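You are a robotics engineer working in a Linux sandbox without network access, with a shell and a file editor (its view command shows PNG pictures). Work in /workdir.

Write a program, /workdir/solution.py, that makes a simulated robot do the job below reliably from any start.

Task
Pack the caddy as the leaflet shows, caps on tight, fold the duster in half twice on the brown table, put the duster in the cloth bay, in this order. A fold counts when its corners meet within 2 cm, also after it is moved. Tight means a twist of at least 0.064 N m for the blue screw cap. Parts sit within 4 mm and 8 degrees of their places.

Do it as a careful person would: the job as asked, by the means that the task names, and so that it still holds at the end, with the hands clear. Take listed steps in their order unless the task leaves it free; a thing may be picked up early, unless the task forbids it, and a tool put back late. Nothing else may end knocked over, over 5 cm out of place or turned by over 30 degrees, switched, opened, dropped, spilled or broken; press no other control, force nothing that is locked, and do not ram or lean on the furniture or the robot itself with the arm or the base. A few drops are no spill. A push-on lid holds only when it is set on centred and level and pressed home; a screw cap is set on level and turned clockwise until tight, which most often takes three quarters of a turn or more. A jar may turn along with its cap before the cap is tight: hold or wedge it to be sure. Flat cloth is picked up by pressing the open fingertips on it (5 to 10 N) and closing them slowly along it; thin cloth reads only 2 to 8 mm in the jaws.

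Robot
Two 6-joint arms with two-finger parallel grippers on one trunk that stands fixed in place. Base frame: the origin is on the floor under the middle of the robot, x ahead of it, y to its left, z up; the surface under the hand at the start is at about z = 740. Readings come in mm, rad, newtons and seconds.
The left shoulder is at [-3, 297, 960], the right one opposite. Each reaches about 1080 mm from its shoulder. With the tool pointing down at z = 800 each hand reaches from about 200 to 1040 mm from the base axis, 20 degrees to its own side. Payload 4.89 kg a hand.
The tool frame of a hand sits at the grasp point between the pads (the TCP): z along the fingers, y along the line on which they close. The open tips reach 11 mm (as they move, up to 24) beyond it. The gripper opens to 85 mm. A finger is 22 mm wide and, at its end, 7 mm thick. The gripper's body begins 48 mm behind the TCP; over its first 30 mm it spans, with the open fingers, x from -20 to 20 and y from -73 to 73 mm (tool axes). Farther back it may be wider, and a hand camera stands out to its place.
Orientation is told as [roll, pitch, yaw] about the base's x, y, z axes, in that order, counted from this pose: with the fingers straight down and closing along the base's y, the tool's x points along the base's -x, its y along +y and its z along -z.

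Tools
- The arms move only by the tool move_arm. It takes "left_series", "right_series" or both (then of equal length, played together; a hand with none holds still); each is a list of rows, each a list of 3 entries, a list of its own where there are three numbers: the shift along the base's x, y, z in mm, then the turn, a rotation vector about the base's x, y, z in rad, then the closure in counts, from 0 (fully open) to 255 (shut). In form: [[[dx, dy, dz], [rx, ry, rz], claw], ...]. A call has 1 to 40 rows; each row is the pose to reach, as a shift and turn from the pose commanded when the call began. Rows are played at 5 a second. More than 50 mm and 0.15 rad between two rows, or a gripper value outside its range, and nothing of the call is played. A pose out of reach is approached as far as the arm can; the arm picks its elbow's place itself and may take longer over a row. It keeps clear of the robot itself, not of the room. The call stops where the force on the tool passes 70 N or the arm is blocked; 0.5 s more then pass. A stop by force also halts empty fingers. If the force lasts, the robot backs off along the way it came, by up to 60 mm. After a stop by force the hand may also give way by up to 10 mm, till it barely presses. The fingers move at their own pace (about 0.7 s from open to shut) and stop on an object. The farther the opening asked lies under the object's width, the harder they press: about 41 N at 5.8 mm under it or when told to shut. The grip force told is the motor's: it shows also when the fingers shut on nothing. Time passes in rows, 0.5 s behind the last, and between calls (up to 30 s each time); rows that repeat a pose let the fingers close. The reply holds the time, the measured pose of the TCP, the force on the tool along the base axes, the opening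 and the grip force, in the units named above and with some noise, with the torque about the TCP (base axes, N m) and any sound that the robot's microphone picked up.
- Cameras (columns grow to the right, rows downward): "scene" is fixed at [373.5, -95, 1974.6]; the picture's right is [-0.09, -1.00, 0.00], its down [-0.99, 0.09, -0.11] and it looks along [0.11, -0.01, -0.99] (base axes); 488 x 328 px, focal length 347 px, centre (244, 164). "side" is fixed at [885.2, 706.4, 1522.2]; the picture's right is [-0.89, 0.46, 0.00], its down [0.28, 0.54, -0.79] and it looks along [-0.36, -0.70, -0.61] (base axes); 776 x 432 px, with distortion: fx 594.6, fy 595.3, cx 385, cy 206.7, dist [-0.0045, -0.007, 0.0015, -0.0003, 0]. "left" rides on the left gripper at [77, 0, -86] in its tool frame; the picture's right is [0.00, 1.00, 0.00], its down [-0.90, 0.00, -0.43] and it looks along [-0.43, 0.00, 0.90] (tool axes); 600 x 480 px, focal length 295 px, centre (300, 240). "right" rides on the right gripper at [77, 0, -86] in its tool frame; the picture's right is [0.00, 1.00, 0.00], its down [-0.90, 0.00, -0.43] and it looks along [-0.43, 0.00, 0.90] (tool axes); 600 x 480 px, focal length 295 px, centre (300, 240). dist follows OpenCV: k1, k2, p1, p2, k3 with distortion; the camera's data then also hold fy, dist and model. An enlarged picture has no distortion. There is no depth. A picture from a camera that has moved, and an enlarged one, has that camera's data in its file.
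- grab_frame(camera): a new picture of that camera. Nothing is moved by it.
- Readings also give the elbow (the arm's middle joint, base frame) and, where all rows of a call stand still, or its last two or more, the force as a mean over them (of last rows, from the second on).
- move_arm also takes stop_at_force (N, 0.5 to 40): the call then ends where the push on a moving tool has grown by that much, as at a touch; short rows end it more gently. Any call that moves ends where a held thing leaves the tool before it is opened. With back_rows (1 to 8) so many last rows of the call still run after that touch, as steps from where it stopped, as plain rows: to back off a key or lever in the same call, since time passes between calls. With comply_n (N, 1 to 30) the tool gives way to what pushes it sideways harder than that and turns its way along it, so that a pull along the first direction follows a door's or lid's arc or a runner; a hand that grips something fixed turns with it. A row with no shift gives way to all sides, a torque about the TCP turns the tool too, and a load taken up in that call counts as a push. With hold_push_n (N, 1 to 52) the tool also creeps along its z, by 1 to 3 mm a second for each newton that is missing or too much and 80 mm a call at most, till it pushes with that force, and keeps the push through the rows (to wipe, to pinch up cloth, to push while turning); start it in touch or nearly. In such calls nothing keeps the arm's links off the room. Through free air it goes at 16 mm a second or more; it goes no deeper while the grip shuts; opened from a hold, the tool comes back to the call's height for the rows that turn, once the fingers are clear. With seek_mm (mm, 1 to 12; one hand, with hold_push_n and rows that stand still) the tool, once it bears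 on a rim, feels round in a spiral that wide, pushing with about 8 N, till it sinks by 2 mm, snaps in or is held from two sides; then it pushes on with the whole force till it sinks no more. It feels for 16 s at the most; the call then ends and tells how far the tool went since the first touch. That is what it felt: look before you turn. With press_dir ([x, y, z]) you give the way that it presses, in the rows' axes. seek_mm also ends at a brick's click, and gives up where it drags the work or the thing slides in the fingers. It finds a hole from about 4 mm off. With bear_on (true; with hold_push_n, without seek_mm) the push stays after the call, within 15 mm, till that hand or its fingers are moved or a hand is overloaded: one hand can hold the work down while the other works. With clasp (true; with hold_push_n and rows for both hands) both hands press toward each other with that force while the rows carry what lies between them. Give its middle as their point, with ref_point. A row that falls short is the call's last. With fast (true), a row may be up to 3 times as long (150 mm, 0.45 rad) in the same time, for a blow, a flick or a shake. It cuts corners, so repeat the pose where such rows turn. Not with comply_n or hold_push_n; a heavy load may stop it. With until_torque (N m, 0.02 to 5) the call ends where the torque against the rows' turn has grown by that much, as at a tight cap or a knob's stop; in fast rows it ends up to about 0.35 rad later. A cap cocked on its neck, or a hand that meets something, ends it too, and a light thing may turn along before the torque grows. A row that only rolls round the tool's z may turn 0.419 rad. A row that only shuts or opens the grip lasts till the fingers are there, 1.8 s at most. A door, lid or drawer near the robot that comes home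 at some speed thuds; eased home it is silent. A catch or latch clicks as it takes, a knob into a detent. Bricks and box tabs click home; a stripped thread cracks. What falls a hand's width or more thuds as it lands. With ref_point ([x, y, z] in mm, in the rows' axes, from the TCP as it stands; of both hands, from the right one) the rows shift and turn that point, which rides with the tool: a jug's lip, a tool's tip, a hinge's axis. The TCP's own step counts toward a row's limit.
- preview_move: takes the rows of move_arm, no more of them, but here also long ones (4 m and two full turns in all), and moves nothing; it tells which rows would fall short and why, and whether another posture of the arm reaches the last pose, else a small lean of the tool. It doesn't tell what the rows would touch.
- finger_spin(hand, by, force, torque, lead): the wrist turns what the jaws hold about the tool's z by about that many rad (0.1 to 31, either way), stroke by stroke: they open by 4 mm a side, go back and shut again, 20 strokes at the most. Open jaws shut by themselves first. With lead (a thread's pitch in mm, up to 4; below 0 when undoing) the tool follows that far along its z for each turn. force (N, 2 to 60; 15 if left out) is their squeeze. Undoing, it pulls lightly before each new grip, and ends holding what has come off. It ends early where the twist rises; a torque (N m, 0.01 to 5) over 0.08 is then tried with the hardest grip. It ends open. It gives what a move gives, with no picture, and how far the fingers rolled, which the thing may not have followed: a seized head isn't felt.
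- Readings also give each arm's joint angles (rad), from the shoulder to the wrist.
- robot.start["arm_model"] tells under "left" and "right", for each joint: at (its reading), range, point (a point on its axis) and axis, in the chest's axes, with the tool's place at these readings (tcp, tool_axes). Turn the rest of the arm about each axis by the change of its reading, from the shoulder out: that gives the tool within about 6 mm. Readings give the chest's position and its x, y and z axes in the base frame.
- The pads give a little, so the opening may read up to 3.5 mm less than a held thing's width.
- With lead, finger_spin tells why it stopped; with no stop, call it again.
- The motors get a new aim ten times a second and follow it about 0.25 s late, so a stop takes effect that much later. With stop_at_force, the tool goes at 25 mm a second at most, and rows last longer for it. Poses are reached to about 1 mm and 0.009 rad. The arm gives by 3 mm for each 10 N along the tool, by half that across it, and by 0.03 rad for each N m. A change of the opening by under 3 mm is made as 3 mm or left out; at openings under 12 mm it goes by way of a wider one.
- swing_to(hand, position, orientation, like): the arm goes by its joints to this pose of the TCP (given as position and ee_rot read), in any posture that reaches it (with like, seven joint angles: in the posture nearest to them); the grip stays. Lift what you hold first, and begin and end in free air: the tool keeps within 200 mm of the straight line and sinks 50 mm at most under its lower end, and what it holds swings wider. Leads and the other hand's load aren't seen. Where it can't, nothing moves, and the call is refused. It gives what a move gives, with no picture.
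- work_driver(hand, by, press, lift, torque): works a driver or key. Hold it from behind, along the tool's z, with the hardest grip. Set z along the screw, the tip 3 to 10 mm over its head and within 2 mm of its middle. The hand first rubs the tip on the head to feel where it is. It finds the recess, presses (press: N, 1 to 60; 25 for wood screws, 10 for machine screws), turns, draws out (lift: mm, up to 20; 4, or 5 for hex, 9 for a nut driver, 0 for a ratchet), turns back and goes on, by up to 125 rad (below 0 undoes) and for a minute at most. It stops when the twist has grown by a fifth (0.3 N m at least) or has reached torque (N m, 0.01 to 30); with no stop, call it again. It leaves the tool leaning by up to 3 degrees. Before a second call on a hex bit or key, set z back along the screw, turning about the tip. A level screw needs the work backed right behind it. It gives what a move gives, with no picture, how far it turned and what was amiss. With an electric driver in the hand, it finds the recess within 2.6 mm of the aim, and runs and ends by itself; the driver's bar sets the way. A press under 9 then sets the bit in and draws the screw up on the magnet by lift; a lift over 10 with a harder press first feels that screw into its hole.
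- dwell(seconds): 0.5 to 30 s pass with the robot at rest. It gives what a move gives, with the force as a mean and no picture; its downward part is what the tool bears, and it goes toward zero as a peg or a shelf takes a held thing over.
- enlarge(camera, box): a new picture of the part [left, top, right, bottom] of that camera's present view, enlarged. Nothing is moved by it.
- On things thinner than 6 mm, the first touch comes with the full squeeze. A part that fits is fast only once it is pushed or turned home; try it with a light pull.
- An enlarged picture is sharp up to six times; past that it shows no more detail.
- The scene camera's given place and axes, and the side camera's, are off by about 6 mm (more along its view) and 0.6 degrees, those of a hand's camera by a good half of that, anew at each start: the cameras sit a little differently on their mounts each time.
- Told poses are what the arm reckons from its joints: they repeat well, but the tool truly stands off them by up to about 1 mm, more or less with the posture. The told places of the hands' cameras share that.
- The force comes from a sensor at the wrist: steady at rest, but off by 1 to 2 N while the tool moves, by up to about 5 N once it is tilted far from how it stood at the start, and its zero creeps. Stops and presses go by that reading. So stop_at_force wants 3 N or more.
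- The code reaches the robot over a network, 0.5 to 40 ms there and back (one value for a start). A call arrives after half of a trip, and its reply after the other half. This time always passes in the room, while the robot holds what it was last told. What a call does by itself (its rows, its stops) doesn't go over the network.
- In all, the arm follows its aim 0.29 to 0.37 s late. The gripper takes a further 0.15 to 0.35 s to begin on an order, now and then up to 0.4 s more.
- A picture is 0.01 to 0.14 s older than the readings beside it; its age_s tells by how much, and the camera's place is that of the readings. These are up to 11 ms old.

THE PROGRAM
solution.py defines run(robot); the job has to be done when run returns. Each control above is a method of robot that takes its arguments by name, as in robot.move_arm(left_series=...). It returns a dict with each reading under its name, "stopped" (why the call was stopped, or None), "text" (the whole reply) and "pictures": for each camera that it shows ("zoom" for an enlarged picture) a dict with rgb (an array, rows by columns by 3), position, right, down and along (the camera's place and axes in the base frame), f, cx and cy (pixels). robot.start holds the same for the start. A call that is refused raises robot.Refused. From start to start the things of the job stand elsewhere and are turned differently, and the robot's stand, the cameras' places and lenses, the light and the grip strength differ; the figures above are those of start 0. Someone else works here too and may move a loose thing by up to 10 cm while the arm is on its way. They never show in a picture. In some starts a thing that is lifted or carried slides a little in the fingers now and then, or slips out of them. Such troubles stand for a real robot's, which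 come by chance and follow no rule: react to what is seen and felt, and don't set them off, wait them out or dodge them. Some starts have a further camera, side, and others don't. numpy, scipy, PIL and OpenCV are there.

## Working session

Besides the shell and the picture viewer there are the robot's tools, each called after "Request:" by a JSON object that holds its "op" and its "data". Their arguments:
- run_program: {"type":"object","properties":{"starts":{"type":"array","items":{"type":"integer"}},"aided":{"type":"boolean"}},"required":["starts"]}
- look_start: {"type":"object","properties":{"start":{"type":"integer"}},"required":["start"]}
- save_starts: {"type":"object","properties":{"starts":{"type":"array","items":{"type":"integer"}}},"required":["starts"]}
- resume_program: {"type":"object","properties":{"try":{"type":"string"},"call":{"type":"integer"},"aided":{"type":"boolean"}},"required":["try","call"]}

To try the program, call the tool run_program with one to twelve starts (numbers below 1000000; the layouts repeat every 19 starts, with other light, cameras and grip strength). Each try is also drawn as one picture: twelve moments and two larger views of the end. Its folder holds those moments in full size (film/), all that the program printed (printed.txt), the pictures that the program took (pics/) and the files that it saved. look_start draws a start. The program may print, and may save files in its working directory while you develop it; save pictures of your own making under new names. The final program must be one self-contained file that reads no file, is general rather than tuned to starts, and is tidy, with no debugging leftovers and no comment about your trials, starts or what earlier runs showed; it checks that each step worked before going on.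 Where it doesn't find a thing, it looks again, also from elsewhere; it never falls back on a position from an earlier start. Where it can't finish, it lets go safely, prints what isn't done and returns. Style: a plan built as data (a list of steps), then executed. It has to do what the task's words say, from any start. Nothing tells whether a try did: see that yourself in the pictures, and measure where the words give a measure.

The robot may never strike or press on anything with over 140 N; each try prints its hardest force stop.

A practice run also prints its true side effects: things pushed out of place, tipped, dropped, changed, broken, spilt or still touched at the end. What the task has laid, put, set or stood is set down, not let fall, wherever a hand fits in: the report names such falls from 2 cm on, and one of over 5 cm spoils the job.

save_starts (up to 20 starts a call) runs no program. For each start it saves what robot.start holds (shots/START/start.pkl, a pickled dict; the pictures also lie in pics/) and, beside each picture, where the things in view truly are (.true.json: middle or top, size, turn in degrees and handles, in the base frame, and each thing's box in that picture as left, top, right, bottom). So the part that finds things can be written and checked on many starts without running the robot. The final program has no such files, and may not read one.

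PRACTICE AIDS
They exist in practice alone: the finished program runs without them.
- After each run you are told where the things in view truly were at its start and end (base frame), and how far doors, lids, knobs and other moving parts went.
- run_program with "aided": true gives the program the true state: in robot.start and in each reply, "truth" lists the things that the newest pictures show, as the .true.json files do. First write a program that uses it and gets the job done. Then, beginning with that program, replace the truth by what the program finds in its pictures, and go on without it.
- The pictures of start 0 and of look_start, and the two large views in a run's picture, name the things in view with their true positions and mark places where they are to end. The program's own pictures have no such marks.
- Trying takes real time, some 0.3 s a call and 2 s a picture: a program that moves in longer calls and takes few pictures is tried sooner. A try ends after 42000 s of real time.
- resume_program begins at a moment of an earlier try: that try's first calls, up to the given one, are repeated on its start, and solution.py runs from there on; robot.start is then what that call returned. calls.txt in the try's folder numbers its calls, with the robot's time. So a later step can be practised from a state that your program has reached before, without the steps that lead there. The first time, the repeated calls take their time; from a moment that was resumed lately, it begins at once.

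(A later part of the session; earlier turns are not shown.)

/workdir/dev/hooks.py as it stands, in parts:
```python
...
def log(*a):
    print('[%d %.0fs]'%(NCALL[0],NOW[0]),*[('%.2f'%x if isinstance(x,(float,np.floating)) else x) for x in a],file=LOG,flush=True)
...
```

```bash
cd /workdir; cat > tools/lg.sh <<'E'
#!/bin/bash
# lg.sh run [from] [to]
sed 's/ ax \[0\. 0\. 1\.\]//g; s/, .press_dir.: \[0, 0, -1\]//; s/stopped in row [0-9]* (right hand): //; s/  */ /g' /workdir/runs/$1/log.txt | awk -v a=${2:-0} -v b=${3:-9999} '{n=substr($1,2)+0; if(n>=a&&n<=b)print}' | cut -c1-${W:-210}
E
chmod +x tools/lg.sh; tools/lg.sh 012_start2 85 330 | grep -v "fit_held\|caddy \[" | head -90
```

```text
[87 187s] refine dropper bottle score 0.73 err [ 0.28 1.04 -0.43] t0
[89 191s] move_arm {'stop_at_force': 5} -> [ 447.1 -168.1 799.7] F [ 0. -1.5 0.1] Tz 0.02 w 57.70
[92 194s] held dropper bottle w 36.40 tool P([ 447.4 -168.2 799. ] ax [-0. 0.01 -1. ]) hold P([-0.04 0.27 59.18] ax [ 0. -0. -1.]) err [-0.54 1.19 -0.43] t0
[93 198s] move_arm {} -> the held thing left the tool; the commanded pose is now the measured one [ 533.1 -409.4 869.4] F [ 0.9 -0.2 1.1] Tz 0.01 w 29.70
[93 198s] FAILED the dropper bottle slipped out of the jaws
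[97 206s] recover -> None 
[97 206s] ===== stand the dropper bottle in its pocket
[101 212s] find_again dropper bottle -> None true [435.0, -332.0, 759.0] t90 (2.0s)
[104 218s] refine dropper bottle score 0.67 err [ 1.11 0.52 -0.18] t90
[106 221s] move_arm {'stop_at_force': 5} -> [ 435.9 -331.2 773.1] F [ 0.1 -0.8 0.4] Tz 0.02 w 57.70
[109 225s] held dropper bottle w 36.40 tool P([ 435.9 -331.1 773.3] ax [ 0. -0. -1.]) hold P([-44.9 0.67 14.57] ax [ 1. 0. -0.]) err [ 1.05 0.51 -0.18] t90
[111 229s] hold dropper bottle P([ 648.42 -242.58 783.72] ax [-0.71 -0.71 0. ]) err [ 0.83 1.73 -0.28] t90
[113 233s] move_arm {'stop_at_force': 3} -> TOUCH lies on the row's line, as far along as the tool got [ 616.2 -274.9 779.3] F [0.4 0. 0.6] Tz 0.02 w 36.40
[115 237s] move_to_stopover dropper bottle -> None true [617.0, -277.0, 764.0] t90 
[119 248s] refine dropper bottle score 0.45 err [0.39 1.45 0.82] t90
[121 252s] move_arm {'stop_at_force': 5} -> [ 608.6 -284.4 776.2] F [ 1.4 -1.3 1.3] Tz 0.23 w 58.10
[124 255s] held dropper bottle w 36.00 tool P([ 608.8 -283.3 776.1] ax [ 0.5 0.5 -0.71]) hold P([31.76 -0.52 47.84] ax [-0.71 0. -0.71]) err [ 0.56 1.28 -0.17] t90
[126 264s] hold dropper bottle P([ 540.96 -427.37 777.7 ] ax [ 0.01 -0. 1. ]) err [-0.77 0.55 -1.56] t0
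[128 269s] move_arm {'stop_at_force': 4} -> TOUCH lies on the row's line, as far along as the tool got [ 533. -418.7 801.9] F [ 1.9 -3. 0.7] Tz 0.09 w 36.00
[128 269s] lowered: above -1.43
[131 274s] confirm dropper bottle -> True true [541.0, -428.0, 791.0] t0 
[131 274s] ===== press the green cap on the swab tube
[134 278s] refine green cap score 0.98 err [-0.56 1.23 -0.18] t0
[136 280s] move_arm {'stop_at_force': 5} -> ["right hand out of reach, approached as far as the arm can: row 3 (row 3: the arm would meet the robot's body; short by 3.0 mm and 0.0 rad)"] [ 365.6 -331.7 779.3] F
[137 281s] move_arm {} -> ["right hand out of reach, approached as far as the arm can: row 1 (row 1: the arm would meet the robot's body; short by 11.0 mm and 0.0 rad)"] [ 365.6 -331.7 779.2] F [ 0.6 -2.2 0.3] 
[138 283s] move_arm {} -> the held thing left the tool; the commanded pose is now the measured one [ 365.8 -330.6 781.1] F [ 0.9 -2.2 0.4] Tz 0.06 w 25.50
[143 288s] refine green cap score 0.96 err [ 0.25 0.3 -0.18] t0
[145 291s] move_arm {'stop_at_force': 5} -> ["right hand out of reach, approached as far as the arm can: row 4 (row 4: the arm would meet the robot's body; short by 6.0 mm and 0.0 rad)"] [ 368.9 -335.2 777.5] F
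[146 292s] move_arm {} -> ["right hand out of reach, approached as far as the arm can: row 1 (row 1: the arm would meet the robot's body; short by 10.0 mm and 0.0 rad)"] [ 368.9 -335.2 777.6] F [ 1.4 -2.2 0.4] 
[147 294s] move_arm {} -> the force on the tool passed its limit at 70 N (the readings are from after the ['stops so far: 1, the hardest at 70 N'] [ 368.8 -335.2 780.7] F [ 0.3 -0.9 4.3] Tz 0.04 w 25.50
[148 296s] move_arm {} -> ['stops so far: 1, the hardest at 70 N'] [ 368.9 -335.2 782.1] F [ 0.3 -1.8 0.7] Tz 0.06 w 53.50
[149 297s] move_arm {} -> ['stops so far: 1, the hardest at 70 N'] [ 368.8 -335.3 796.7] F [ 1.4 -1.9 0.1] Tz 0.03 w 53.50
[150 299s] move_arm {} -> ['stops so far: 1, the hardest at 70 N'] [ 370.1 -334.8 796.2] F [ 0.8 -2.8 -0.6] Tz 0.06 w 53.50
[152 299s] refine green cap score 0.88 err [ 0.56 0.78 -0.18] t0
[153 301s] move_arm {} -> ['stops so far: 1, the hardest at 70 N'] [ 371. -338.4 788.7] F [ 2. -2.4 0.8] Tz 0.02 w 53.50
[154 302s] move_arm {'stop_at_force': 5} -> ['stops so far: 1, the hardest at 70 N'] [ 372.1 -338.5 768.1] F [ 0.4 -2.4 -0.3] Tz 0.07 w 53.50
[155 303s] move_arm {} -> ['stops so far: 1, the hardest at 70 N'] [ 370.8 -337.3 767.1] F [ 0.7 -1.9 -0.6] Tz 0.04 w 53.50
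[156 306s] move_arm {} -> ['stops so far: 1, the hardest at 70 N'] [ 370.8 -337.3 767.2] F [ 0.9 -1.9 0. ] Tz 0.04 w 33.90
[157 306s] held green cap w 33.90 tool P([ 370.8 -337.3 767.2] ax [ 0.21 -0.27 -0.94]) hold P([ 2.23 0.05 28.32] ax [-0.34 -0. -0.94]) err [ 0.6 -0.18 -0.18] t0
[158 312s] move_arm {} -> ['stops so far: 1, the hardest at 70 N'] [ 671.8 -493.6 864.6] F [ 1.2 -2. 0.7] Tz 0.04 w 33.90
[159 312s] hold green cap P([ 676.76 -499.35 837.22] ax [-0. -0. 1.]) err [-0.25 -0.36 0.22] t0
[160 313s] move_arm {} -> ['stops so far: 1, the hardest at 70 N'] [ 671.8 -493.6 864.7] F [ 1.6 -1.9 0.5] Tz 0.02 w 33.90
[161 317s] move_arm {'stop_at_force': 4} -> TOUCH lies on the row's line, as far along as the tool got ['stops so far: 1, the hardest at 70 N'] [ 671.2 -494.5 840.5] F [ 1.3 -2.1 2.5] Tz 0.05 w 33.90
[161 317s] lowered: above 1.30
[162 319s] move_arm {'hold_push_n': 10} -> ['stops so far: 1, the hardest at 70 N'] [ 671.6 -494.5 840.3] F [ 0.9 -2.1 9.4] Tz 0.04 w 33.90
[163 320s] move_arm {'hold_push_n': 21} -> ['stops so far: 1, the hardest at 70 N'] [ 672.6 -494.1 838.6] F [-0.3 -2.6 18.6] Tz 0.05 w 33.60
[164 322s] move_arm {'hold_push_n': 1} -> ['stops so far: 1, the hardest at 70 N'] [ 672. -494.4 839.2] F [ 0.9 -1.7 1.3] Tz 0.04 w 33.60
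[165 324s] move_arm {} -> ['stops so far: 1, the hardest at 70 N'] [ 672. -494.4 839.2] F [ 0.4 -1.7 0.7] Tz 0.06 w 40.20
[166 325s] move_arm {} -> ['stops so far: 1, the hardest at 70 N'] [ 671.8 -494.3 870.7] F [ 0.3 -1.9 0. ] Tz 0.05 w 40.20
[167 327s] move_arm {} -> ['stops so far: 1, the hardest at 70 N'] [ 677.4 -501.2 879.2] F [ 1.9 -1.5 0.5] Tz -0.02 w 0.00
[168 330s] move_arm {'stop_at_force': 4} -> TOUCH lies on the row's line, as far along as the tool got ['stops so far: 1, the hardest at 70 N'] [ 677.5 -501.4 855.6] F [ 1.1 -1.9 1.3] Tz 0.04 w 0.00
[169 332s] move_arm {'hold_push_n': 25} -> ['heard: snap', 'stops so far: 1, the hardest at 70 N'] [ 678. -501.4 853.2] F [-0.4 -2.1 22.4] Tz 0.05 w 0.00
[170 334s] move_arm {'hold_push_n': 1} -> ['stops so far: 1, the hardest at 70 N'] [ 677.6 -501.5 854.3] F [ 0.7 -2.7 1.2] Tz 0.08 w 0.00
[171 335s] move_arm {} -> ['stops so far: 1, the hardest at 70 N'] [ 677.6 -501.5 883.9] F [ 0.5 -1.6 0. ] Tz 0.03 w 59.50
[171 335s] press_on -> True 
[172 335s] confirm green cap -> True true [677.0, -500.0, 820.0] t0 
[172 335s] ===== press the red cap on the spray can
[173 342s] move_arm {} -> ['stops so far: 1, the hardest at 70 N'] [ 336.3 -267.6 808.8] F [ 1. -2.3 0.2] Tz 0.10 w 63.70
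[175 342s] refine red cap score 0.98 err [-0.19 0.8 0.32] t0
[176 343s] move_arm {} -> ['stops so far: 1, the hardest at 70 N'] [ 337.4 -267.4 801.8] F [ 0.7 -1.6 0.6] Tz 0.08 w 63.70
[177 345s] move_arm {'stop_at_force': 5} -> ['stops so far: 1, the hardest at 70 N'] [ 336.7 -266.7 769.7] F [ 0.4 -1.5 1. ] Tz 0.09 w 63.70
[178 346s] move_arm {} -> ['stops so far: 1, the hardest at 70 N'] [ 336.5 -266.7 769.7] F [ 0.6 -1.8 0.1] Tz 0.09 w 63.70
[179 348s] move_arm {} -> ['stops so far: 1, the hardest at 70 N'] [ 336.5 -266.7 769.9] F [ 0.8 -1.8 1. ] Tz 0.09 w 41.30
[180 348s] held red cap w 41.30 tool P([ 336.5 -266.7 769.9] ax [ 0.3 -0.17 -0.94]) hold P([ 5.72 -0.14 29.95] ax [-0.35 -0. -0.94]) err [-0.23 0.71 -0.68] t0
[181 353s] move_arm {} -> ['stops so far: 1, the hardest at 70 N'] [ 536.8 -497.1 895.6] F [ 0.4 -2.6 0.3] Tz 0.11 w 41.30
[182 353s] hold red cap P([ 541.02 -499.77 865.52]) err [0.03 0.25 0.02] t0
[183 355s] move_arm {} -> ['stops so far: 1, the hardest at 70 N'] [ 536.8 -497.1 895.7] F [ 0.3 -2.5 0.8] Tz 0.12 w 41.30
[184 360s] move_arm {'stop_at_force': 4} -> TOUCH lies on the row's line, as far along as the tool got ['stops so far: 1, the hardest at 70 N'] [ 536.5 -497.6 858.8] F [ 0.6 -1.6 0.9] Tz 0.07 w 43.00
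[184 360s] lowered: above -0.09
[185 361s] move_arm {'hold_push_n': 10} -> ['stops so far: 1, the hardest at 70 N'] [ 536.4 -497.7 858.6] F [-0.1 -1.8 9.7] Tz 0.07 w 43.00
[186 363s] move_arm {'hold_push_n': 21} -> ['stops so far: 1, the hardest at 70 N'] [ 536.5 -497.8 858.3] F [-2.7 -1.4 19.8] Tz 0.09 w 43.00
[187 364s] move_arm {'hold_push_n': 1} -> ['stops so far: 1, the hardest at 70 N'] [ 536.5 -497.8 858.7] F [ 0.7 -1.8 1.4] Tz 0.08 w 43.00
[188 366s] move_arm {} -> ['stops so far: 1, the hardest at 70 N'] [ 536.5 -497.8 858.8] F [ 0.6 -2. 0.6] Tz 0.09 w 50.40
[189 368s] move_arm {} -> ['stops so far: 1, the hardest at 70 N'] [ 536.3 -497.5 900.9] F [ 1.1 -2.1 -0.1] Tz 0.07 w 50.40
[190 370s] move_arm {} -> ['stops so far: 1, the hardest at 70 N'] [ 542.3 -501.3 911.4] F [ 0.8 -1.1 -0.1] Tz 0.04 w 0.00
[191 373s] move_arm {'stop_at_force': 4} -> TOUCH lies on the row's line, as far along as the tool got ['stops so far: 1, the hardest at 70 N'] [ 542.4 -501.2 886.4] F [ 0.7 -2.2 0.8] Tz 0.11 w 0.00
[192 375s] move_arm {'hold_push_n': 25} -> ['heard: snap', 'stops so far: 1, the hardest at 70 N'] [ 542.6 -501.4 884.6] F [-1. -1.9 22.8] Tz 0.12 w 0.00
[193 376s] move_arm {'hold_push_n': 1} -> ['stops so far: 1, the hardest at 70 N'] [ 542.3 -501.3 885.2] F [ 1. -2.5 1.5] Tz 0.10 w 0.00
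[194 378s] move_arm {} -> ['stops so far: 1, the hardest at 70 N'] [ 542.1 -501. 916. ] F [ 1.4 -1.8 0.8] Tz 0.04 w 59.50
[194 378s] press_on -> True 
[195 378s] confirm red cap -> True true [541.0, -500.0, 844.0] t0 
[195 378s] ===== screw the blue cap on the dropper bottle
[196 383s] move_arm {} -> ['stops so far: 1, the hardest at 70 N'] [ 381.3 -157.5 800.6] F [ 0.7 -0.6 0.9] Tz 0.02 w 44.80
[198 383s] refine blue cap score 0.95 err [0.03 0.67 0.32] t0
[199 384s] move_arm {} -> ['stops so far: 1, the hardest at 70 N'] [ 381.2 -157.5 793.4] F [ 0.7 -1.3 1.5] Tz 0.04 w 44.80
[200 386s] move_arm {'stop_at_force': 5} -> ['stops so far: 1, the hardest at 70 N'] [ 382.5 -157.4 766.5] F [ 1.4 -0.9 0.8] Tz 0.02 w 44.80
[201 387s] move_arm {} -> ['stops so far: 1, the hardest at 70 N'] [ 382.5 -157.4 766.6] F [ 1.1 -0.7 0.7] Tz 0.02 w 44.80
[202 389s] move_arm {} -> ['stops so far: 1, the hardest at 70 N'] [ 382.5 -157.4 766.7] F [ 1.4 -0.9 0.6] Tz 0.02 w 24.80
[203 389s] held blue cap w 24.80 tool P([ 382.5 -157.4 766.7] ax [ 0. 0. -1.]) hold P([ 0.52 0.62 26.88] ax [-0. 0. -1.]) err [ 0.28 0.37 -0.68] t0
[204 394s] move_arm {} -> ['stops so far: 1, the hardest at 70 N'] [ 540.2 -428.1 876.2] F [ 0.8 -0.5 0.6] Tz 0.01 w 24.80
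```

```bash
cd /workdir; tools/lg.sh 012_start5 98 | head -20; echo; tools/lg.sh 012_start12 205 | tail -12;  tools/lg.sh 012_start12 0 30 | grep brush; echo; tools/lg.sh 012_start11 236 | grep -v "caddy \["
```

```text
[99 207s] confirm dropper bottle -> True true [591.0, -478.0, 791.0] t0 
[99 207s] ===== press the green cap on the swab tube
[100 211s] move_arm {} -> ["right hand out of reach, approached as far as the arm can: row 11 (row 11: the arm would meet the robot's body; short by 17.0 mm and 0.0 rad)"] [ 380.1 -386.1 813.9] F [ 1. -0.5 -0.8
[100 211s] FAILED the right hand did not get there: the pose was out of reach
[103 218s] recover -> None 
[103 218s] ===== press the green cap on the swab tube
[104 223s] move_arm {} -> ["right hand out of reach, approached as far as the arm can: row 20 (row 20: the arm would meet the robot's body; short by 8.0 mm and 0.0 rad)"] [ 380.5 -386.4 814.1] F [ 0.1 -0.4 -1.5
[104 223s] FAILED the right hand did not get there: the pose was out of reach
[107 230s] recover -> None 
[107 230s] ===== press the green cap on the swab tube
[108 236s] move_arm {} -> ["right hand out of reach, approached as far as the arm can: row 20 (row 20: the arm would meet the robot's body; short by 8.0 mm and 0.0 rad)"] [ 379.8 -385.8 814.4] F [ 1.8 0. -1.3] 
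[108 236s] FAILED the right hand did not get there: the pose was out of reach
[111 243s] recover -> None 
[111 243s] END real 384s

[218 471s] move_to_stopover ['black brush'] RAISED Failed('the hand cannot get at the black brush')
[218 471s] FAILED the hand cannot get at the black brush
[221 478s] recover -> None 
[221 478s] ===== stand the black brush in the right socket
[221 478s] move_to_stopover ['black brush'] RAISED Failed('the hand cannot get at the black brush')
[221 478s] FAILED the hand cannot get at the black brush
[224 481s] recover -> None 
[224 481s] ===== stand the black brush in the right socket
[224 481s] move_to_stopover ['black brush'] RAISED Failed('the hand cannot get at the black brush')
[224 481s] FAILED the hand cannot get at the black brush
[227 484s] recover -> None 
[227 484s] END real 919s
[28 83s] find_again black brush -> None true [517.0, -611.0, 759.0] t90 (3.4s)
[28 83s] blue brush [ 481.37 -615.29 758.91] err [ 0.37 -0.29 -0.09]
[28 83s] black brush [ 520.23 -630.24 809.91] err [ 3.23 -19.24 50.91]

[236 492s] move_arm {'stop_at_force': 4} -> TOUCH lies on the row's line, as far along as the tool got [ 807.5 -443.7 852. ] F [0.9 0.9 0.2] Tz 0.00 w 13.70
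[236 492s] lowered: above 15.86
[237 494s] move_arm {'hold_push_n': 12} -> [ 808.1 -443.9 844.2] F [4.2 0.4 5.9] Tz 0.14 w 13.70
[238 495s] move_arm {'hold_push_n': 1} -> [ 808.1 -444. 844. ] F [ 4.1 0.6 -0.2] Tz 0.11 w 13.70
[241 500s] confirm black brush -> True true [830.0, -452.0, 816.0] t0 
[241 500s] ===== stand the blue brush in the left socket
[244 507s] refine blue brush score 0.90 err [0.8 0.12 0.33] t90
[246 510s] move_arm {'stop_at_force': 5} -> [ 482.1 -415.5 777.9] F [ 0.7 -0.6 -0.4] Tz -0.02 w 33.60
[249 514s] fit_held 2 [-0.26 0.78 1.04] 0.0deg 0.97
[249 514s] held blue brush w 13.90 tool P([ 481.6 -415.2 778.5] ax [ 0. 0. -1.]) hold P([55.08 0.78 19.39] ax [-1. 0. -0.]) err [1.37 0.19 0.34] t90
[251 519s] fit_held 0 [0.13 0.18 0.02] 0.0deg 0.91
[251 519s] fit_held 4 [ 0.39 0.18 -0.2 ] 0.4deg 0.95
[251 519s] fit_held 12 [-1.31 0.13 0.55] 0.7deg 0.90
[251 519s] hold blue brush P([ 815.66 -223.92 773.6 ] ax [-0.71 -0.71 0.01]) err [1.18 0.57 1.02] t90
[253 523s] move_arm {'stop_at_force': 3} -> TOUCH lies on the row's line, as far along as the tool got [ 776.8 -263. 775.6] F [ 1.1 0.7 -0.5] Tz -0.01 w 13.70
[255 526s] move_to_stopover blue brush -> None true [766.0, -274.0, 755.0] t89 
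[258 530s] refine blue brush score 0.95 err [ 1.24 0.34 -1.67] t89
[260 533s] move_arm {'stop_at_force': 5} -> [ 754.5 -286.8 773.7] F [-0.4 1.5 -1.1] Tz -0.07 w 34.00
[263 536s] fit_held 2 [-0.66 0.3 0.42] 0.3deg 0.92
[263 536s] held blue brush w 13.70 tool P([ 754.3 -285.4 772.8] ax [ 0.51 0.49 -0.71]) hold P([48.1 0.3 75.59] ax [-0.71 0. -0.71]) err [ 1.05 0.53 -1.67] t89
[264 538s] move_arm {} -> the held thing left the tool; the commanded pose is now the measured one [ 754.3 -285.3 895.5] F [-0.4 1.6 -2.2] Tz -0.12 w 6.50
[264 538s] FAILED the blue brush slipped out of the jaws
[269 552s] recover -> None 
[269 552s] ===== stand the blue brush in the left socket
[273 558s] find_again blue brush -> None true [768.0, -274.0, 755.0] t89 
[277 569s] refine blue brush score 0.90 err [ 0.41 -0.17 -0.67] t89
[279 572s] move_arm {'stop_at_force': 5} -> [ 756.7 -285.5 773.1] F [-0.3 1.8 -0.9] Tz -0.09 w 34.00
[282 576s] fit_held 2 [-1.15 0.29 1.15] 0.3deg 0.92
[282 576s] held blue brush w 13.70 tool P([ 756.1 -286.1 773.1] ax [ 0.51 0.49 -0.71]) hold P([48.6 0.29 74.72] ax [-0.71 0. -0.7 ]) err [0.58 0.65 0.33] t89
[284 584s] fit_held 0 [ 0.02 -0.2 0.01] 0.0deg 0.79
[284 584s] fit_held 4 [ 1.43 -0.2 3.13] 0.5deg 0.91
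[284 584s] fit_held 12 [ 1.36 -0.22 3.56] 1.0deg 0.99
[284 584s] hold blue brush P([ 828.82 -408.5 804.7 ] ax [ 0.01 -0.02 1. ]) err [ 1.38 -2.03 -0.32] t1
[286 591s] move_arm {'stop_at_force': 4} -> TOUCH lies on the row's line, as far along as the tool got [ 822. -386.1 845. ] F [ 0.9 -1.4 0.8] Tz 0.05 w 13.70
[286 591s] lowered: above 8.53
[287 593s] move_arm {'hold_push_n': 12} -> [ 822.3 -386.6 838.5] F [ 0. -5.7 6.4] Tz 0.05 w 13.70
[288 594s] move_arm {'hold_push_n': 1} -> [ 822.3 -386.6 838.4] F [ 1.4 -4. -0.5] Tz 0.07 w 13.70
[291 599s] confirm blue brush -> True true [829.0, -408.0, 816.0] t0 
[291 599s] END real 1189s
```

```bash
cd /workdir; ls; wc -l src/*.py dev/*.py; cat src/10_base.py src/20_shapes.py
```

```text
dev
mk.sh
pics
runs
shots
solution.py
src
start0
tools
view
   120 src/10_base.py
   182 src/20_shapes.py
   243 src/30_vision.py
   171 src/40_motion.py
   306 src/50_station.py
   421 src/60_packing.py
    18 src/90_plan.py
    24 dev/colstat.py
    10 dev/e1.py
    26 dev/e2.py
    28 dev/e3.py
     5 dev/e4.py
    13 dev/e5.py
    20 dev/e6.py
    64 dev/geo.py
    69 dev/hooks.py
    25 dev/lib.py
    42 dev/mini.py
    17 dev/prof.py
     7 dev/prof2.py
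    47 dev/prof3.py
    19 dev/prof4.py
     9 dev/resume.py
    15 dev/t1.py
    13 dev/t2.py
     9 dev/t3.py
    10 dev/t4.py
    14 dev/t5.py
    30 dev/t6.py
    22 dev/t7.py
     4 dev/t8.py
     5 dev/t9.py
    16 dev/tr.py
  2024 total
"""Pack the cleaning caddy as its leaflet shows, fold the duster twice and lay it in the cloth bay.

Lengths are in mm, forces in N, angles in rad unless a name says otherwise. The job is the list PLAN
at the end of this file; run() works through it, and every step checks its own result.
"""
import itertools
import math
from dataclasses import dataclass, field

import cv2
import numpy as np
from scipy.optimize import least_squares
from scipy.spatial.transform import Rotation

EX, EY, EZ = np.eye(3)
DOWN = np.diag([-1.0, 1.0, -1.0])  # tool axes with the fingers down, closing along y
TABLE_Z = 740.0                    # nominal height of the table; the survey measures it


class Failed(Exception):
    """A step did not work out."""


# ------------------------------------------------------------------------------------ geometry

def unit(v):
    v = np.asarray(v, float)
    return v / np.maximum(np.linalg.norm(v, axis=-1, keepdims=True), 1e-12)


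def norm(v):
    return float(np.linalg.norm(v))


def turn(rotvec):
    return Rotation.from_rotvec(rotvec).as_matrix()


def rotvec(matrix):
    return Rotation.from_matrix(matrix).as_rotvec()


def swing(a, b):
    """The shortest rotation that takes direction a to direction b."""
    axis = np.cross(a, b)
    return turn(unit(axis) * math.atan2(norm(axis), np.dot(a, b)))


def degrees_between(a, b):
    return math.degrees(math.atan2(norm(np.cross(a, b)), np.dot(a, b)))


def tool_axes(yaw_deg, lean_deg=0.0):
    """Tool pointing down, leaned about its closing line, then turned about the vertical."""
    return turn(EZ * math.radians(yaw_deg)) @ turn(EY * math.radians(lean_deg)) @ DOWN


def frame_along(axis):
    """Axes with z along the given direction and a level y."""
    y = unit(np.cross(EZ, axis)) if abs(axis[2]) < 0.5 else swing(EZ, axis)[:, 1]
    return np.c_[np.cross(y, axis), y, axis]


def heading(angle_deg):
    return np.array([math.cos(math.radians(angle_deg)), math.sin(math.radians(angle_deg)), 0.0])


@dataclass
class Pose:
    p: np.ndarray
    R: np.ndarray = field(default_factory=lambda: np.eye(3))

    def __matmul__(self, other):
        return Pose(self.p + self.R @ other.p, self.R @ other.R)

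    @property
    def axis(self):
        return self.R[:, 2]

    def inverse(self):
        return Pose(-self.R.T @ self.p, self.R.T)

    def out(self, points):
        return np.asarray(points, float) @ self.R.T + self.p

    def into(self, points):
        return (np.asarray(points, float) - self.p) @ self.R

    def shifted(self, by):
        return Pose(self.p + by, self.R)

    def raised(self, by):
        return self.shifted(EZ * by)

    def turned(self, matrix, pivot):
        return Pose(pivot + matrix @ (self.p - pivot), matrix @ self.R)


def box_distance(points, low, high):
    """Signed distance of points from an axis-parallel box."""
    q = np.maximum(np.subtract(low, points), np.subtract(points, high))
    return np.linalg.norm(np.maximum(q, 0), axis=-1) + np.minimum(q.max(axis=-1), 0)


def circle(centre, radius, count):
    """Points and tangents of a level circle."""
    a = np.linspace(0, 2 * math.pi, count, endpoint=False)
    c, s, zero = np.cos(a), np.sin(a), np.zeros(count)
    return np.c_[c, s, zero] * radius + centre, np.c_[-s, c, zero]


def line(a, b, count):
    """Points and tangents of a straight edge, short of its ends."""
    a, b = np.array(a, float), np.array(b, float)
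    return a + (np.arange(count)[:, None] + 0.5) / count * (b - a), np.tile(unit(b - a), (count, 1))


def stack(curves):
    return np.vstack([c[0] for c in curves]), np.vstack([c[1] for c in curves])


# -------------------------------------------------------------------------------------- shapes

class Lathe:
    """A round part. Its outline lists (height, radius, colour of the band that begins there, sharp edge)."""

    def __init__(self, *outline):
        rows = [(0.0, 0.0, outline[0][2], False), *outline, (outline[-1][0], 0.0, None, False)]
        self.z, self.r = (np.array([row[i] for row in rows], float) for i in (0, 1))
        self.colours, self.sharp = [row[2] for row in rows[:-1]], [row[3] for row in rows]
        self.dz, self.dr = np.diff(self.z), np.diff(self.r)
        self.height, self.radius = self.z[-1], self.r.max()
        self.skin = self._skin()
        heights = np.linspace(0, self.height, int(self.height / 8) + 2)
        self.rings = np.vstack([circle(EZ * z, self.radius_at(np.clip(z, 0.1, self.height - 0.1)), 10)[0] for z in heights])

    def _skin(self):
        """Points spread over the coloured surface, with their normals, areas and colours."""
        points, normals, areas, colours = [], [], [], []
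        for i, colour in enumerate(self.colours):
            length = math.hypot(self.dz[i], self.dr[i])
            if colour is None or length < 2.5:
                continue
            rings = max(1, round(length / 11))
            for t in (np.arange(rings) + 0.5) / rings:
                radius = self.r[i] + t * self.dr[i]
                count = max(6, round(radius * 0.7))
                ring, _ = circle(np.zeros(3), 1.0, count)
                points.append(ring * max(radius - 3, radius / 2) + EZ * (self.z[i] + t * self.dz[i]))
                normals.append((ring * self.dz[i] - EZ * self.dr[i]) / length)
                areas += [radius * length / rings / count] * count
                colours += [colour] * count
        return np.vstack(points), np.vstack(normals), np.array(areas), np.array(colours)

    def radius_at(self, z):
        return np.interp(z, self.z + np.arange(len(self.z)) * 1e-6, self.r, left=-1.0, right=-1.0)

    def distance(self, points):
        """Signed distance of points (in the part's frame) from its surface."""
        rho, z = np.hypot(points[..., 0], points[..., 1]), points[..., 2]
        result = np.maximum(rho - self.radius, np.maximum(-z, z - self.height))
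        near = result < 60
        rho, z, nearest = rho[near], z[near], np.inf
        for z0, r0, dz, dr in zip(self.z, self.r, self.dz, self.dr):
            t = np.clip(((z - z0) * dz + (rho - r0) * dr) / (dz * dz + dr * dr), 0, 1)
            nearest = np.minimum(nearest, np.hypot(z - z0 - t * dz, rho - r0 - t * dr))
        result[near] = np.where(rho < self.radius_at(z), -nearest, nearest)
        return result

    def hides(self, points, eye, margin):
        """Which points lie behind the part (grown by margin) as seen from eye."""
        ray = eye - points
        closest = ((EZ * self.height / 2 - points) * unit(ray)).sum(axis=1)
        span = math.hypot(self.height / 2, self.radius) + 2
        start, end = np.maximum(closest - span, 1.0), np.maximum(closest + span, 1.0)
        steps = start[:, None] + (end - start)[:, None] * np.linspace(0, 1, 48) ** 1.3
        probe = points[:, None] + unit(ray)[:, None] * steps[..., None]
        radius = self.radius_at(probe[..., 2])
        return ((radius > 0) & (np.hypot(probe[..., 0], probe[..., 1]) < radius + margin)).any(axis=1)

    def contour(self, eye):
        """Points and tangents of the edges that show from eye."""
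        rho, azimuth = max(math.hypot(eye[0], eye[1]), 1e-6), math.atan2(eye[1], eye[0])
        curves = []
        for i in np.flatnonzero(self.dz > 2):
            cosine = (self.r[i] + self.dr[i] / self.dz[i] * (eye[2] - self.z[i])) / rho
            for sign in (-1, 1) if abs(cosine) < 1 else ():
                a = azimuth + sign * math.acos(cosine)
                ends = [(self.r[j] * math.cos(a), self.r[j] * math.sin(a), self.z[j]) for j in (i, i + 1)]
                curves.append(line(*ends, max(2, int(self.dz[i] / 2))))
        for i in range(1, len(self.z) - 1):
            points, tangents = circle(EZ * self.z[i], self.r[i], int(np.clip(self.r[i] * 3, 20, 64)))
            outward = points[:, :2] @ eye[:2] / self.r[i] - self.r[i]
            below, above = (self.dz[j] * outward - self.dr[j] * (eye[2] - self.z[i]) > 0 for j in (i - 1, i))
            keep = (below | above) if self.sharp[i] else (below ^ above)
            curves.append((points[keep], tangents[keep]))
        points, tangents = stack(curves)
        keep = ~self.hides(points, eye, -0.4)
        return points[keep], tangents[keep]


class Caddy:
    """The caddy in its own frame: origin on the table under its middle, y toward the cloth bay."""
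    HALF_X, HALF_Y, DIVIDE_Y = 105.0, 180.0, -26.0
    BAY_Z, DECK_Z, RIM_Z, SOCKET_Z = 6.0, 24.0, 34.0, 52.0
    WALL = 4.0
    BAY = np.array([0.0, 77.0, BAY_Z])
    #         name: (x, y, radius, height of the mouth, height of the floor)
    SEATS = {
        "far right": (68.0, -140.0, 16.6, DECK_Z, 6.0),
        "middle right": (0.0, -140.0, 25.6, DECK_Z, 6.0),
        "middle left": (0.0, -68.0, 19.6, DECK_Z, 6.0),
        "near right": (-68.0, -140.0, 23.1, DECK_Z, 6.0),
        "near left": (-68.0, -68.0, 19.6, DECK_Z, 6.0),
        "right socket": (70.0, -92.0, 7.5, SOCKET_Z, 6.0),
        "left socket": (70.0, -48.0, 7.5, SOCKET_Z, 6.0),
    }
    SOCKET_RADIUS = 11.5
    BARE_DECK = np.array([-34.0, -46.0, DECK_Z])  # a spot between the pockets
    TOP = np.array([(x, y, 24.0) for x in np.linspace(-97, 97, 11) for y in np.linspace(-172, 172, 17)])

    def contour(self, eye):
        x, y, d = self.HALF_X, self.HALF_Y, self.DIVIDE_Y
        curves = [circle(np.array([sx, sy, mouth]), r, int(2 * r + 12)) for sx, sy, r, mouth, _ in self.SEATS.values()]
        curves.append(line((-x, -y, self.DECK_Z), (x, -y, self.DECK_Z), 36))
        curves += [line((s, -y, self.DECK_Z), (s, d - 12, self.DECK_Z), 24) for s in (-x, x)]
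        points, tangents = stack(curves)
        keep = ~self.hides(points + EZ, eye, 0.5) | (points[:, 2] > self.RIM_Z)
        return points[keep], tangents[keep]

    def hides(self, points, eye, margin):
        ray = unit(eye - points)
        probe = points[:, None] + ray[:, None] * np.arange(1.0, 70.0, 2.0)[:, None]
        return (self.distance(probe) < margin).any(axis=1)

    def floor(self, points):
        """Height of what lies under points: the table, the deck or the floor of the bay."""
        inside = (np.abs(points[..., 0]) < self.HALF_X) & (np.abs(points[..., 1]) < self.HALF_Y)
        return inside * np.where(points[..., 1] < self.DIVIDE_Y, self.DECK_Z, self.BAY_Z)

    def distance(self, points):
        x, y, d, t = self.HALF_X, self.HALF_Y, self.DIVIDE_Y, self.WALL
        boxes = [((-x, -y, 0), (x, d, self.DECK_Z)), ((-x, d, 0), (x, y, self.BAY_Z)),
                 ((-x, d, 0), (x, d + t, self.RIM_Z)), ((-x, y - t, 0), (x, y, self.RIM_Z)),
                 ((-x, d, 0), (t - x, y, self.RIM_Z)), ((x - t, d, 0), (x, y, self.RIM_Z))]
        nearest = np.min([box_distance(points, *box) for box in boxes], axis=0)
        for sx, sy, _, mouth, _ in self.SEATS.values():
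            if mouth > self.DECK_Z:
                side = np.hypot(points[..., 0] - sx, points[..., 1] - sy) - self.SOCKET_RADIUS
                nearest = np.minimum(nearest, np.maximum(side, points[..., 2] - mouth))
        return nearest


CADDY = Caddy()


@dataclass
class Part:
    """A loose part: its shape, how it is gripped, and where it is now (pose of its foot, if known)."""
    shape: Lathe
    grip_at: float        # height on the part at which the pads bear
    toe: float            # the fingers stay this far above its foot
    squeeze: float        # the jaws are told to close this far under its width
    give: float = 2.0     # the opening may read this far under its width
    stands: bool = True   # how it waits on the table: standing or lying
    pose: Pose = None
    packed: bool = False  # it stands in the caddy, or sits on something that does

    @property
    def width(self):
        return 2 * float(self.shape.radius_at(self.grip_at))


def make_parts():
    """The parts in the order in which they are searched for: tall ones first, as they hide others."""
    def brush(handle, bristles, spread):
        return Lathe((0, 5.8, handle, 0), (1.7, 7, handle, 0), (92, 7, "grey", 1), (114, 7, bristles, 1),
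                     (140, spread, None, 0))

    can = Lathe((0, 20.5, "red", 0), (2.5, 22.5, "red", 0), (82, 22.5, None, 1), (84, 21.5, "grey", 0),
                (84, 19.6, "grey", 0), (88, 19.2, "grey", 1), (94, 12.8, "grey", 0), (98, 5, None, 0), (106, 5, "grey", 1))
    blower = Lathe((0, 18.3, "orange", 0), (1, 19, "orange", 0), (20, 19, "orange", 0), (33, 24.8, "orange", 0),
                   (45.5, 27, "orange", 0), (58, 25, "orange", 0), (70, 17, "orange", 0), (78.5, 6.5, None, 0),
                   (78.5, 4.5, None, 1), (112, 1.8, None, 0))
    tube = Lathe((0, 15.3, "green", 0), (0.7, 16, "green", 0), (66, 16, None, 1), (66, 13.8, "green", 0),
                 (74, 13.8, None, 1), (74, 12, None, 0), (77, 12, "grey", 0))
    jar = Lathe((0, 23.7, "amber", 0), (1.3, 25, "amber", 0), (36.5, 25.1, None, 1), (48, 25, "slate", 1))
    bottle = Lathe((0, 18, "pale", 0), (1, 19, "pale", 0), (60, 19, "grey", 1), (64, 18.7, "grey", 0), (71, 14.7, "grey", 0),
                   (75.5, 7.3, "grey", 0), (82, 7.3, "grey", 0), (85, 3, None, 0), (89.5, 3, None, 0))
    return {
        "spray can": Part(can, 64, 30, 8),
        "dust blower": Part(blower, 46, 26, 12, give=13),
        "swab tube": Part(tube, 48, 26, 8),
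        "polish jar": Part(jar, 37, 22, 8),
        "dropper bottle": Part(bottle, 46, 26, 8, give=5),
        "red cap": Part(Lathe((0, 22, "red", 0), (28.5, 22, "red", 0), (31, 21, "red", 1)), 18, 4, 8, give=6),
        "green cap": Part(Lathe((0, 17, "green", 0), (14, 17, "green", 0), (16, 16.2, "green", 1)), 10, 2.5, 8),
        "blue brush": Part(brush("blue", None, 10.5), 68, 52, 8, stands=False),
        "black brush": Part(brush("slate", "slate", 7.7), 68, 52, 8, stands=False),
        "blue cap": Part(Lathe((0, 12.2, "blue", 0), (17.5, 12.3, "blue", 0), (21, 11, "blue", 1)), 12, 3, 8),
    }
```

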